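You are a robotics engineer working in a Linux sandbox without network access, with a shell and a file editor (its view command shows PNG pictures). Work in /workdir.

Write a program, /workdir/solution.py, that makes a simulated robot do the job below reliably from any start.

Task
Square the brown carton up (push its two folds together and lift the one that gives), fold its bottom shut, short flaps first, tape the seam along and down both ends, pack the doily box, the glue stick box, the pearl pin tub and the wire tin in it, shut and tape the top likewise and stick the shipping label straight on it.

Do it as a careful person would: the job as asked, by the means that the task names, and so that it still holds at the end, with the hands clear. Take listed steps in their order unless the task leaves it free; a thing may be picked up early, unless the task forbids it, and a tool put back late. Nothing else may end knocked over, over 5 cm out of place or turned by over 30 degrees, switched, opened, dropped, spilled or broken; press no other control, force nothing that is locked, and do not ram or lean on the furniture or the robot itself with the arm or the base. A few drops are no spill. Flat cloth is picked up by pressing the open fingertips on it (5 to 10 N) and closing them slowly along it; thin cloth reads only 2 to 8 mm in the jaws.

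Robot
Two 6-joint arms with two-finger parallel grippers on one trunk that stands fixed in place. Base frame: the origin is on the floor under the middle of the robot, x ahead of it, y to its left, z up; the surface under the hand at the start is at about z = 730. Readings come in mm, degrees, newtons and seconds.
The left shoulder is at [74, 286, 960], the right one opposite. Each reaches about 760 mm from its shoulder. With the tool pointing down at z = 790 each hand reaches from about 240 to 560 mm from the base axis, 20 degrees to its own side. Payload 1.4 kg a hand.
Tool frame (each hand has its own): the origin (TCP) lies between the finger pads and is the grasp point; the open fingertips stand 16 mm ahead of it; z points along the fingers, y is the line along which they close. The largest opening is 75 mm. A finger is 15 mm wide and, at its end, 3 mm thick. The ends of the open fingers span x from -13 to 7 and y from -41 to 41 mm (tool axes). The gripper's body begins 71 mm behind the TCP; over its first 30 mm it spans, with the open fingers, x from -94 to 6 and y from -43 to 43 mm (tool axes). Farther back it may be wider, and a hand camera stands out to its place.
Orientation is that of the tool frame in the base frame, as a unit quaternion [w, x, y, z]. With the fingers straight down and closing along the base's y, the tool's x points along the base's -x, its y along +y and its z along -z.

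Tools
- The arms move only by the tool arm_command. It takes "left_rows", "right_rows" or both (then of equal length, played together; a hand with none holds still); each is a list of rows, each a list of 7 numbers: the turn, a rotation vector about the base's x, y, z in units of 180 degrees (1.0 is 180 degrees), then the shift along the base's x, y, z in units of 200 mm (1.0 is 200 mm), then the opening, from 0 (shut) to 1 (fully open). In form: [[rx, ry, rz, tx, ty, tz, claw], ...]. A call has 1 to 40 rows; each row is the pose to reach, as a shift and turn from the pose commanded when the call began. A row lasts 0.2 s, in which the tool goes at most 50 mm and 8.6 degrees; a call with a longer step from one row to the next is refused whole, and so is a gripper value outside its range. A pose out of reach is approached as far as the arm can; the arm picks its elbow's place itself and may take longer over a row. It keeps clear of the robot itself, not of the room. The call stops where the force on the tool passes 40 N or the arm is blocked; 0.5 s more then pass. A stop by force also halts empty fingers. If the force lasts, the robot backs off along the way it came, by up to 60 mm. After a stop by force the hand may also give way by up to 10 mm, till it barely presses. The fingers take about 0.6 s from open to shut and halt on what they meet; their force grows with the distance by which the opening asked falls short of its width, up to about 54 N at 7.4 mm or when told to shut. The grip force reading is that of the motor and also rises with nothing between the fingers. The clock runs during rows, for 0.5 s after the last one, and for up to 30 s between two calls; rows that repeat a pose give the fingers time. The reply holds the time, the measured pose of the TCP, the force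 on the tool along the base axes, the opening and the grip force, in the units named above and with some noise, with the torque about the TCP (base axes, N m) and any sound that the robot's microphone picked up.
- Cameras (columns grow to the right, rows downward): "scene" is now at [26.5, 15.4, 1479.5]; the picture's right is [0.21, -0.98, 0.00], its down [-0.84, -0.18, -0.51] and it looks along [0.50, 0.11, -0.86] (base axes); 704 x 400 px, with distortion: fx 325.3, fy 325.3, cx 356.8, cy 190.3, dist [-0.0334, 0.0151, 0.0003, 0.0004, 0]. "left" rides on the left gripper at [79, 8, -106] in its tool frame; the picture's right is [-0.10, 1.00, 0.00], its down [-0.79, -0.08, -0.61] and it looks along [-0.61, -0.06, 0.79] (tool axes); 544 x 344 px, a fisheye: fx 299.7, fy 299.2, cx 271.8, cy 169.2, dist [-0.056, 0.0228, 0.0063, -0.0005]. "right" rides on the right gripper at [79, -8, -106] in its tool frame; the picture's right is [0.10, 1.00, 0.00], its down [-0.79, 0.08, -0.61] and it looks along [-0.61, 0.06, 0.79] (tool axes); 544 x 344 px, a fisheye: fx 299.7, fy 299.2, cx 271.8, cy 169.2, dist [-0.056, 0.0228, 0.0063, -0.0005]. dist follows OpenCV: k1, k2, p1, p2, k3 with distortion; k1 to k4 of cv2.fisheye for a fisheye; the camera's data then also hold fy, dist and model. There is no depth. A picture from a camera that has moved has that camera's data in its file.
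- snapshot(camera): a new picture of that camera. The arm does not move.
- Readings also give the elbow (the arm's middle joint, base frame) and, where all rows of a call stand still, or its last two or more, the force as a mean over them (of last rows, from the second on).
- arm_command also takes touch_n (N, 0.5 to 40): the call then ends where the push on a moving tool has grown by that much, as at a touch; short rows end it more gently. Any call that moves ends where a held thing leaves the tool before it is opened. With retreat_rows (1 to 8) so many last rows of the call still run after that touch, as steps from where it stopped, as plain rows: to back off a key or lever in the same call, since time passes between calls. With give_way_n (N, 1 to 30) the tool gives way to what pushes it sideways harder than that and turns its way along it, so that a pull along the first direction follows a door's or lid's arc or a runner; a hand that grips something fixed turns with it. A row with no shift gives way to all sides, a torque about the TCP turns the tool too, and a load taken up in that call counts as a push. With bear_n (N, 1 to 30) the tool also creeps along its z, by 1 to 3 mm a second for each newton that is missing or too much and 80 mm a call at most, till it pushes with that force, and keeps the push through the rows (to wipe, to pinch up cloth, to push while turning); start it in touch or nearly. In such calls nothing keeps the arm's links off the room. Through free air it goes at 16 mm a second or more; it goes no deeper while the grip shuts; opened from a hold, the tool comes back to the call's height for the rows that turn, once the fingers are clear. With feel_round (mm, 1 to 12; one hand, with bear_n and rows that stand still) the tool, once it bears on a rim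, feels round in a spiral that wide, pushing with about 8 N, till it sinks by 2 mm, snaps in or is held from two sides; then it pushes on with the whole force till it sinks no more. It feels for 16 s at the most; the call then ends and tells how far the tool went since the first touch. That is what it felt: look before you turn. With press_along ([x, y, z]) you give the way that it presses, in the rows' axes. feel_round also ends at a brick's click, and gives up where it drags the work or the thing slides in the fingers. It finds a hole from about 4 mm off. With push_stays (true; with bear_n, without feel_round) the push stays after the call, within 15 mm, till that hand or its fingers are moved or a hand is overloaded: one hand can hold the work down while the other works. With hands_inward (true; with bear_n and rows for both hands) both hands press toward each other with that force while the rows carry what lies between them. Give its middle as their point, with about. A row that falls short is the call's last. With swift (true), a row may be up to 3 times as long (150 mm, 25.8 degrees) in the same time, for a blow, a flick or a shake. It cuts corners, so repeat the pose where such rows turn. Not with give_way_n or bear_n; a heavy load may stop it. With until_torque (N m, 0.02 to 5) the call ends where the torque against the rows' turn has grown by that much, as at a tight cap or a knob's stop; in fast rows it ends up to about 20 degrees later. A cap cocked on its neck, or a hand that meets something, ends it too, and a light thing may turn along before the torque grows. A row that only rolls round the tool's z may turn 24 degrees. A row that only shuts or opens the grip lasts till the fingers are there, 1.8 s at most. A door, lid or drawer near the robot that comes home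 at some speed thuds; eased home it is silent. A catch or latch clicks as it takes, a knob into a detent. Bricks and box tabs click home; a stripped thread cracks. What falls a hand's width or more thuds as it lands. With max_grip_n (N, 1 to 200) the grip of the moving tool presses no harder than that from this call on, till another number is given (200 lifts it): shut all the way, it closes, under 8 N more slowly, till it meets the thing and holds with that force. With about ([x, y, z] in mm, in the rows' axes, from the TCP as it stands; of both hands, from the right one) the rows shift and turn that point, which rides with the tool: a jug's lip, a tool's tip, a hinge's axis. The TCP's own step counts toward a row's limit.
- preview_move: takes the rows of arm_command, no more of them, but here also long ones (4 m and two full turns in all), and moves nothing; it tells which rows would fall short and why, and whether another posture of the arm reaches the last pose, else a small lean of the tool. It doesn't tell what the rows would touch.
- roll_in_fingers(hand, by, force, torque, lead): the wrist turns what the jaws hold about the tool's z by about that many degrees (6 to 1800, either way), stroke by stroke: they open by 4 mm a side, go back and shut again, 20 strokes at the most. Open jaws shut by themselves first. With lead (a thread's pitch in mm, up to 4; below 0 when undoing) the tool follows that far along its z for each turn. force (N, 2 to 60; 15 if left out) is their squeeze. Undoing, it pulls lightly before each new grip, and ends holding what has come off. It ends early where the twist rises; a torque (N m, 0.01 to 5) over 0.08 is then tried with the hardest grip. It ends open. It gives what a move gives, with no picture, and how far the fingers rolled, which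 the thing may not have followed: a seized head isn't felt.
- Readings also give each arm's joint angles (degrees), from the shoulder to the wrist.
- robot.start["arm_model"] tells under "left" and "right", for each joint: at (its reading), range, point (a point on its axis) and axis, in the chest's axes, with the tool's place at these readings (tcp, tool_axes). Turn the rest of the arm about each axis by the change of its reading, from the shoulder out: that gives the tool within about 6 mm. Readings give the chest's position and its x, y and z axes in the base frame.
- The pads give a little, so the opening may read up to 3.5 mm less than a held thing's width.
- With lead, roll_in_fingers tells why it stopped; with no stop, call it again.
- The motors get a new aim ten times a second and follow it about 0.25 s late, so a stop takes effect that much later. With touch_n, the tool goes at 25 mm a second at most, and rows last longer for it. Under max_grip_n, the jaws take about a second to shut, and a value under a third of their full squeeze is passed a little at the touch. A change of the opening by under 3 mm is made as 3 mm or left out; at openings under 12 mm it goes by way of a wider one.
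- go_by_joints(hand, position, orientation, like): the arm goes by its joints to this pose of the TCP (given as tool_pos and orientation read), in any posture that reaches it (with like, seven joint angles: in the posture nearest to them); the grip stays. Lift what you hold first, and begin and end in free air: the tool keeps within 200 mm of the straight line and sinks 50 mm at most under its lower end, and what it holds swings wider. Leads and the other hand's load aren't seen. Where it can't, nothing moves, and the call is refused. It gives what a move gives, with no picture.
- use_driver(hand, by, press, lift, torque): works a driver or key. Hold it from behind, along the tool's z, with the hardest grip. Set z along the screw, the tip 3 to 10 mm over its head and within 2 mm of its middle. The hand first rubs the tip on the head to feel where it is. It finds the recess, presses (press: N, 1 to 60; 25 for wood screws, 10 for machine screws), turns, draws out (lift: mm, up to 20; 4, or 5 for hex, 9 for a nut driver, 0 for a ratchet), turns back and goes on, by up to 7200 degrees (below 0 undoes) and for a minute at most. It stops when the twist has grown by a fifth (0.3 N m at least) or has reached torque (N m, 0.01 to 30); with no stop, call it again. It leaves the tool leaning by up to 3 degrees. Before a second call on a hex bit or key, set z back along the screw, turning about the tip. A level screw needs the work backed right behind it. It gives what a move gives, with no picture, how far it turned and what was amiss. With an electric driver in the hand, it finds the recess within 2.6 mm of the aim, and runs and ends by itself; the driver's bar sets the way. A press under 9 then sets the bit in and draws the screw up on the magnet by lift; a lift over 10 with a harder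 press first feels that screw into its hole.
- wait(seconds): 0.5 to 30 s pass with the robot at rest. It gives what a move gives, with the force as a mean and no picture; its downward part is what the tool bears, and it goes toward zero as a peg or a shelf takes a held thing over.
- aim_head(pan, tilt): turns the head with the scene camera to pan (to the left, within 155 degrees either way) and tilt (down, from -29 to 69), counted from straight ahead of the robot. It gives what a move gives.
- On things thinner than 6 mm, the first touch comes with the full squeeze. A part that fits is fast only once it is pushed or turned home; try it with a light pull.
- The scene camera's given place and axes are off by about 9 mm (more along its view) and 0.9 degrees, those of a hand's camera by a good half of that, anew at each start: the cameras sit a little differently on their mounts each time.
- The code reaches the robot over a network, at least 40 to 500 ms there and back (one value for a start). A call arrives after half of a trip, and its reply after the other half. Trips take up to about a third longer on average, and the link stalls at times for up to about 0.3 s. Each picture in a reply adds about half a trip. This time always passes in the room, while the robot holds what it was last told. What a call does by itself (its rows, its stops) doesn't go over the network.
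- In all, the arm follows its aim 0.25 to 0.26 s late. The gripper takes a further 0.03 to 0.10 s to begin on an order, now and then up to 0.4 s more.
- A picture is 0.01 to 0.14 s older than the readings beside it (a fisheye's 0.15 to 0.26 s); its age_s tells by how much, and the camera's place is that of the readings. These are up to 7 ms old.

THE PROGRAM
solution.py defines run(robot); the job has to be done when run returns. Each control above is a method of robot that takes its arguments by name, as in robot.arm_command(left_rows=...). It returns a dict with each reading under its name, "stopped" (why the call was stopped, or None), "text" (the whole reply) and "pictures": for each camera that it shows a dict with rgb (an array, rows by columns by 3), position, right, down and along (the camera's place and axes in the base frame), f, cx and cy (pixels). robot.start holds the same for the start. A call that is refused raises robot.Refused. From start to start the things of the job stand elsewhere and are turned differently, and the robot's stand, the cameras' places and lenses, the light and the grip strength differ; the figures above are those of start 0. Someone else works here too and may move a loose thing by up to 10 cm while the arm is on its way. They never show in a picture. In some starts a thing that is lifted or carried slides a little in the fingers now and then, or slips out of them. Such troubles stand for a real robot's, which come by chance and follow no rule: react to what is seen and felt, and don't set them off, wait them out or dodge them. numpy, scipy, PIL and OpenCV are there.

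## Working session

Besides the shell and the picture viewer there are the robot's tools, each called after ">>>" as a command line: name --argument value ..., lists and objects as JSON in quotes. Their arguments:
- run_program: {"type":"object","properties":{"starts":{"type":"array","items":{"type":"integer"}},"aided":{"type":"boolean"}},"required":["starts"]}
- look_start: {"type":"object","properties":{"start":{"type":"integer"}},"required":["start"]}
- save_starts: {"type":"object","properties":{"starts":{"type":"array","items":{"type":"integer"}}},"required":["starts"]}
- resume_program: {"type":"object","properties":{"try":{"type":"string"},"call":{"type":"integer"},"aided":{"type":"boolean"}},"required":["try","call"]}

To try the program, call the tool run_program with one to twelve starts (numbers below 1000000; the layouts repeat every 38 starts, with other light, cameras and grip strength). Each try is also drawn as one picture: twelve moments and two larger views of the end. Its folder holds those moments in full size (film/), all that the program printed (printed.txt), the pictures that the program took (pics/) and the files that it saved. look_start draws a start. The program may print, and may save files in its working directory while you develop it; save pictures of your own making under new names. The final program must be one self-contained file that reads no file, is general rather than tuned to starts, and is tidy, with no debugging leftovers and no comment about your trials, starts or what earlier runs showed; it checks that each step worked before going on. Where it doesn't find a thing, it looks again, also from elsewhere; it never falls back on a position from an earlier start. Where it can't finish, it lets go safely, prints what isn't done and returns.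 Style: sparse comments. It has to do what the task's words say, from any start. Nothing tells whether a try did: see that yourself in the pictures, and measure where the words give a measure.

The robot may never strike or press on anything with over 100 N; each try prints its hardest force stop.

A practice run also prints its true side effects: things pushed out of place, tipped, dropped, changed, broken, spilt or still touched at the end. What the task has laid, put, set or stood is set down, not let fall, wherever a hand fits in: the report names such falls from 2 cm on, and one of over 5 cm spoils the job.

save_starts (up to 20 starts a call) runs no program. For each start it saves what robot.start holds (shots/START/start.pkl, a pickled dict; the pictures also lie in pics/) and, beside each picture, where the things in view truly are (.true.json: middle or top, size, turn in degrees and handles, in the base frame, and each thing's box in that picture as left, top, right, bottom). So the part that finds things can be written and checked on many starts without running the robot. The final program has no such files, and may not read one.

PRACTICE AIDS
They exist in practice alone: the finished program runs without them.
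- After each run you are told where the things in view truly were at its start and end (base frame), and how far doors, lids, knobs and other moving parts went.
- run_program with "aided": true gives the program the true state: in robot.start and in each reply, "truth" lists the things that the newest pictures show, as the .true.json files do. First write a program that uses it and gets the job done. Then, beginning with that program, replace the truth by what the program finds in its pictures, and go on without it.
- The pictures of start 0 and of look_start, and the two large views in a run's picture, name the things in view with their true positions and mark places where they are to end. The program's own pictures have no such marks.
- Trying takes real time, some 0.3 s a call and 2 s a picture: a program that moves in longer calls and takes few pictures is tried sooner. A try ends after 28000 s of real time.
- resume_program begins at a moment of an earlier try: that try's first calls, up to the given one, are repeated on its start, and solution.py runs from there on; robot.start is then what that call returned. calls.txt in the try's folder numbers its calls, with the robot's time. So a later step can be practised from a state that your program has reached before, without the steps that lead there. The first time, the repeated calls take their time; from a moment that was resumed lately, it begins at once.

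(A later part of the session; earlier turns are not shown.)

View /workdir/tmp/v8201.png

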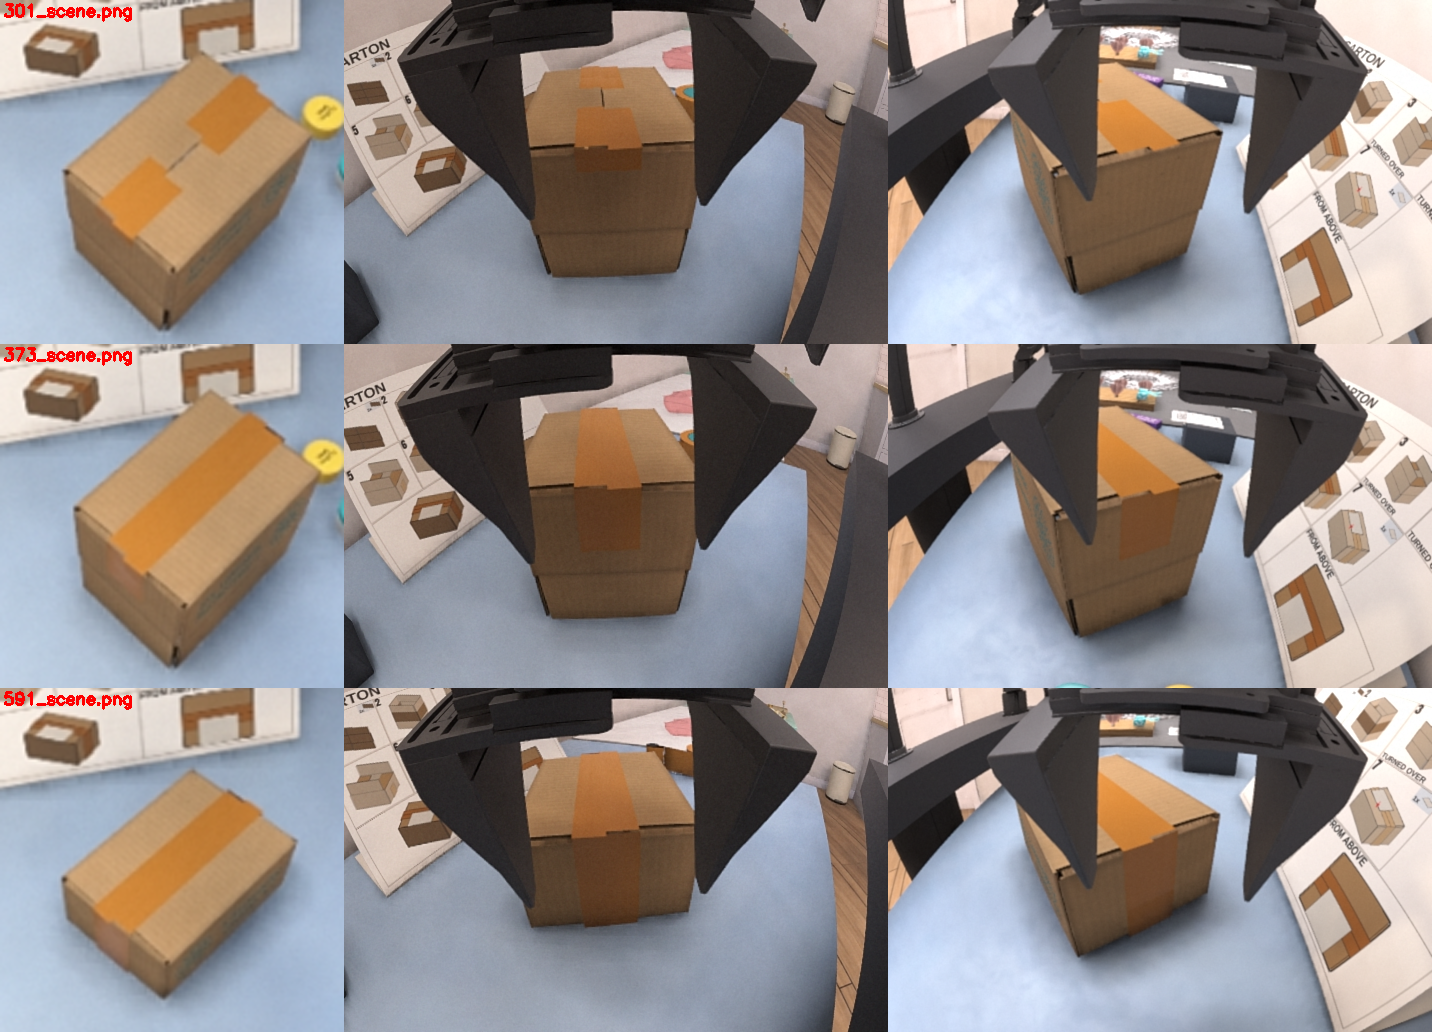

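View /workdir/tmp/b.png

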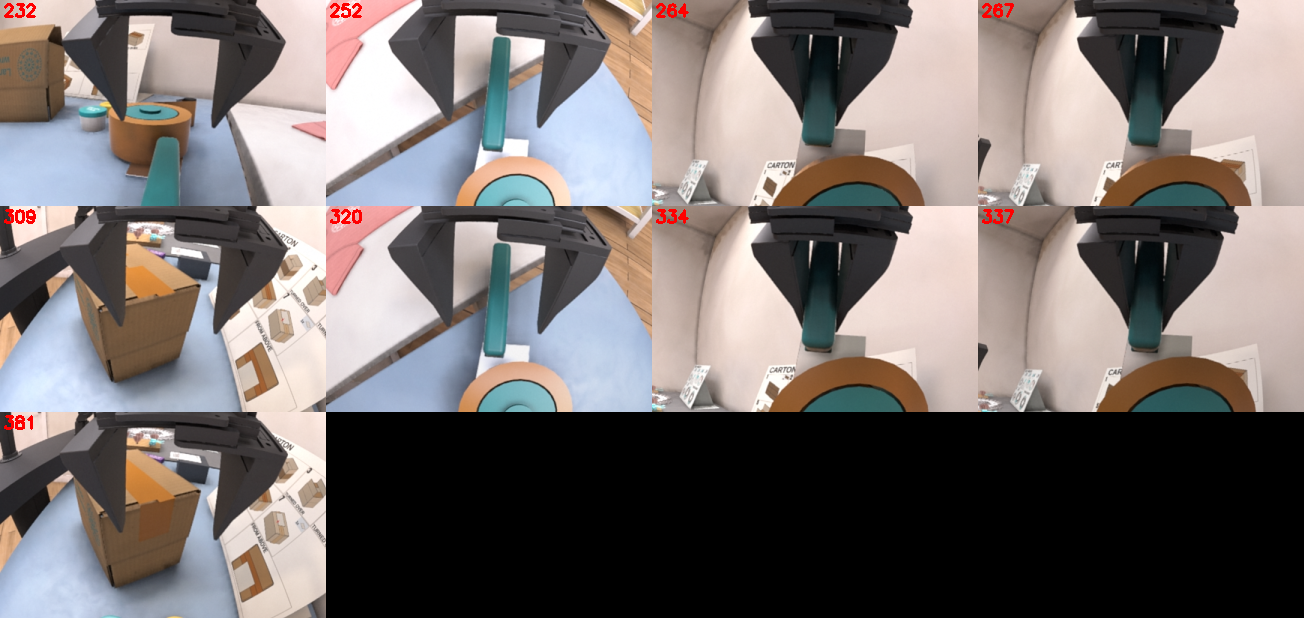

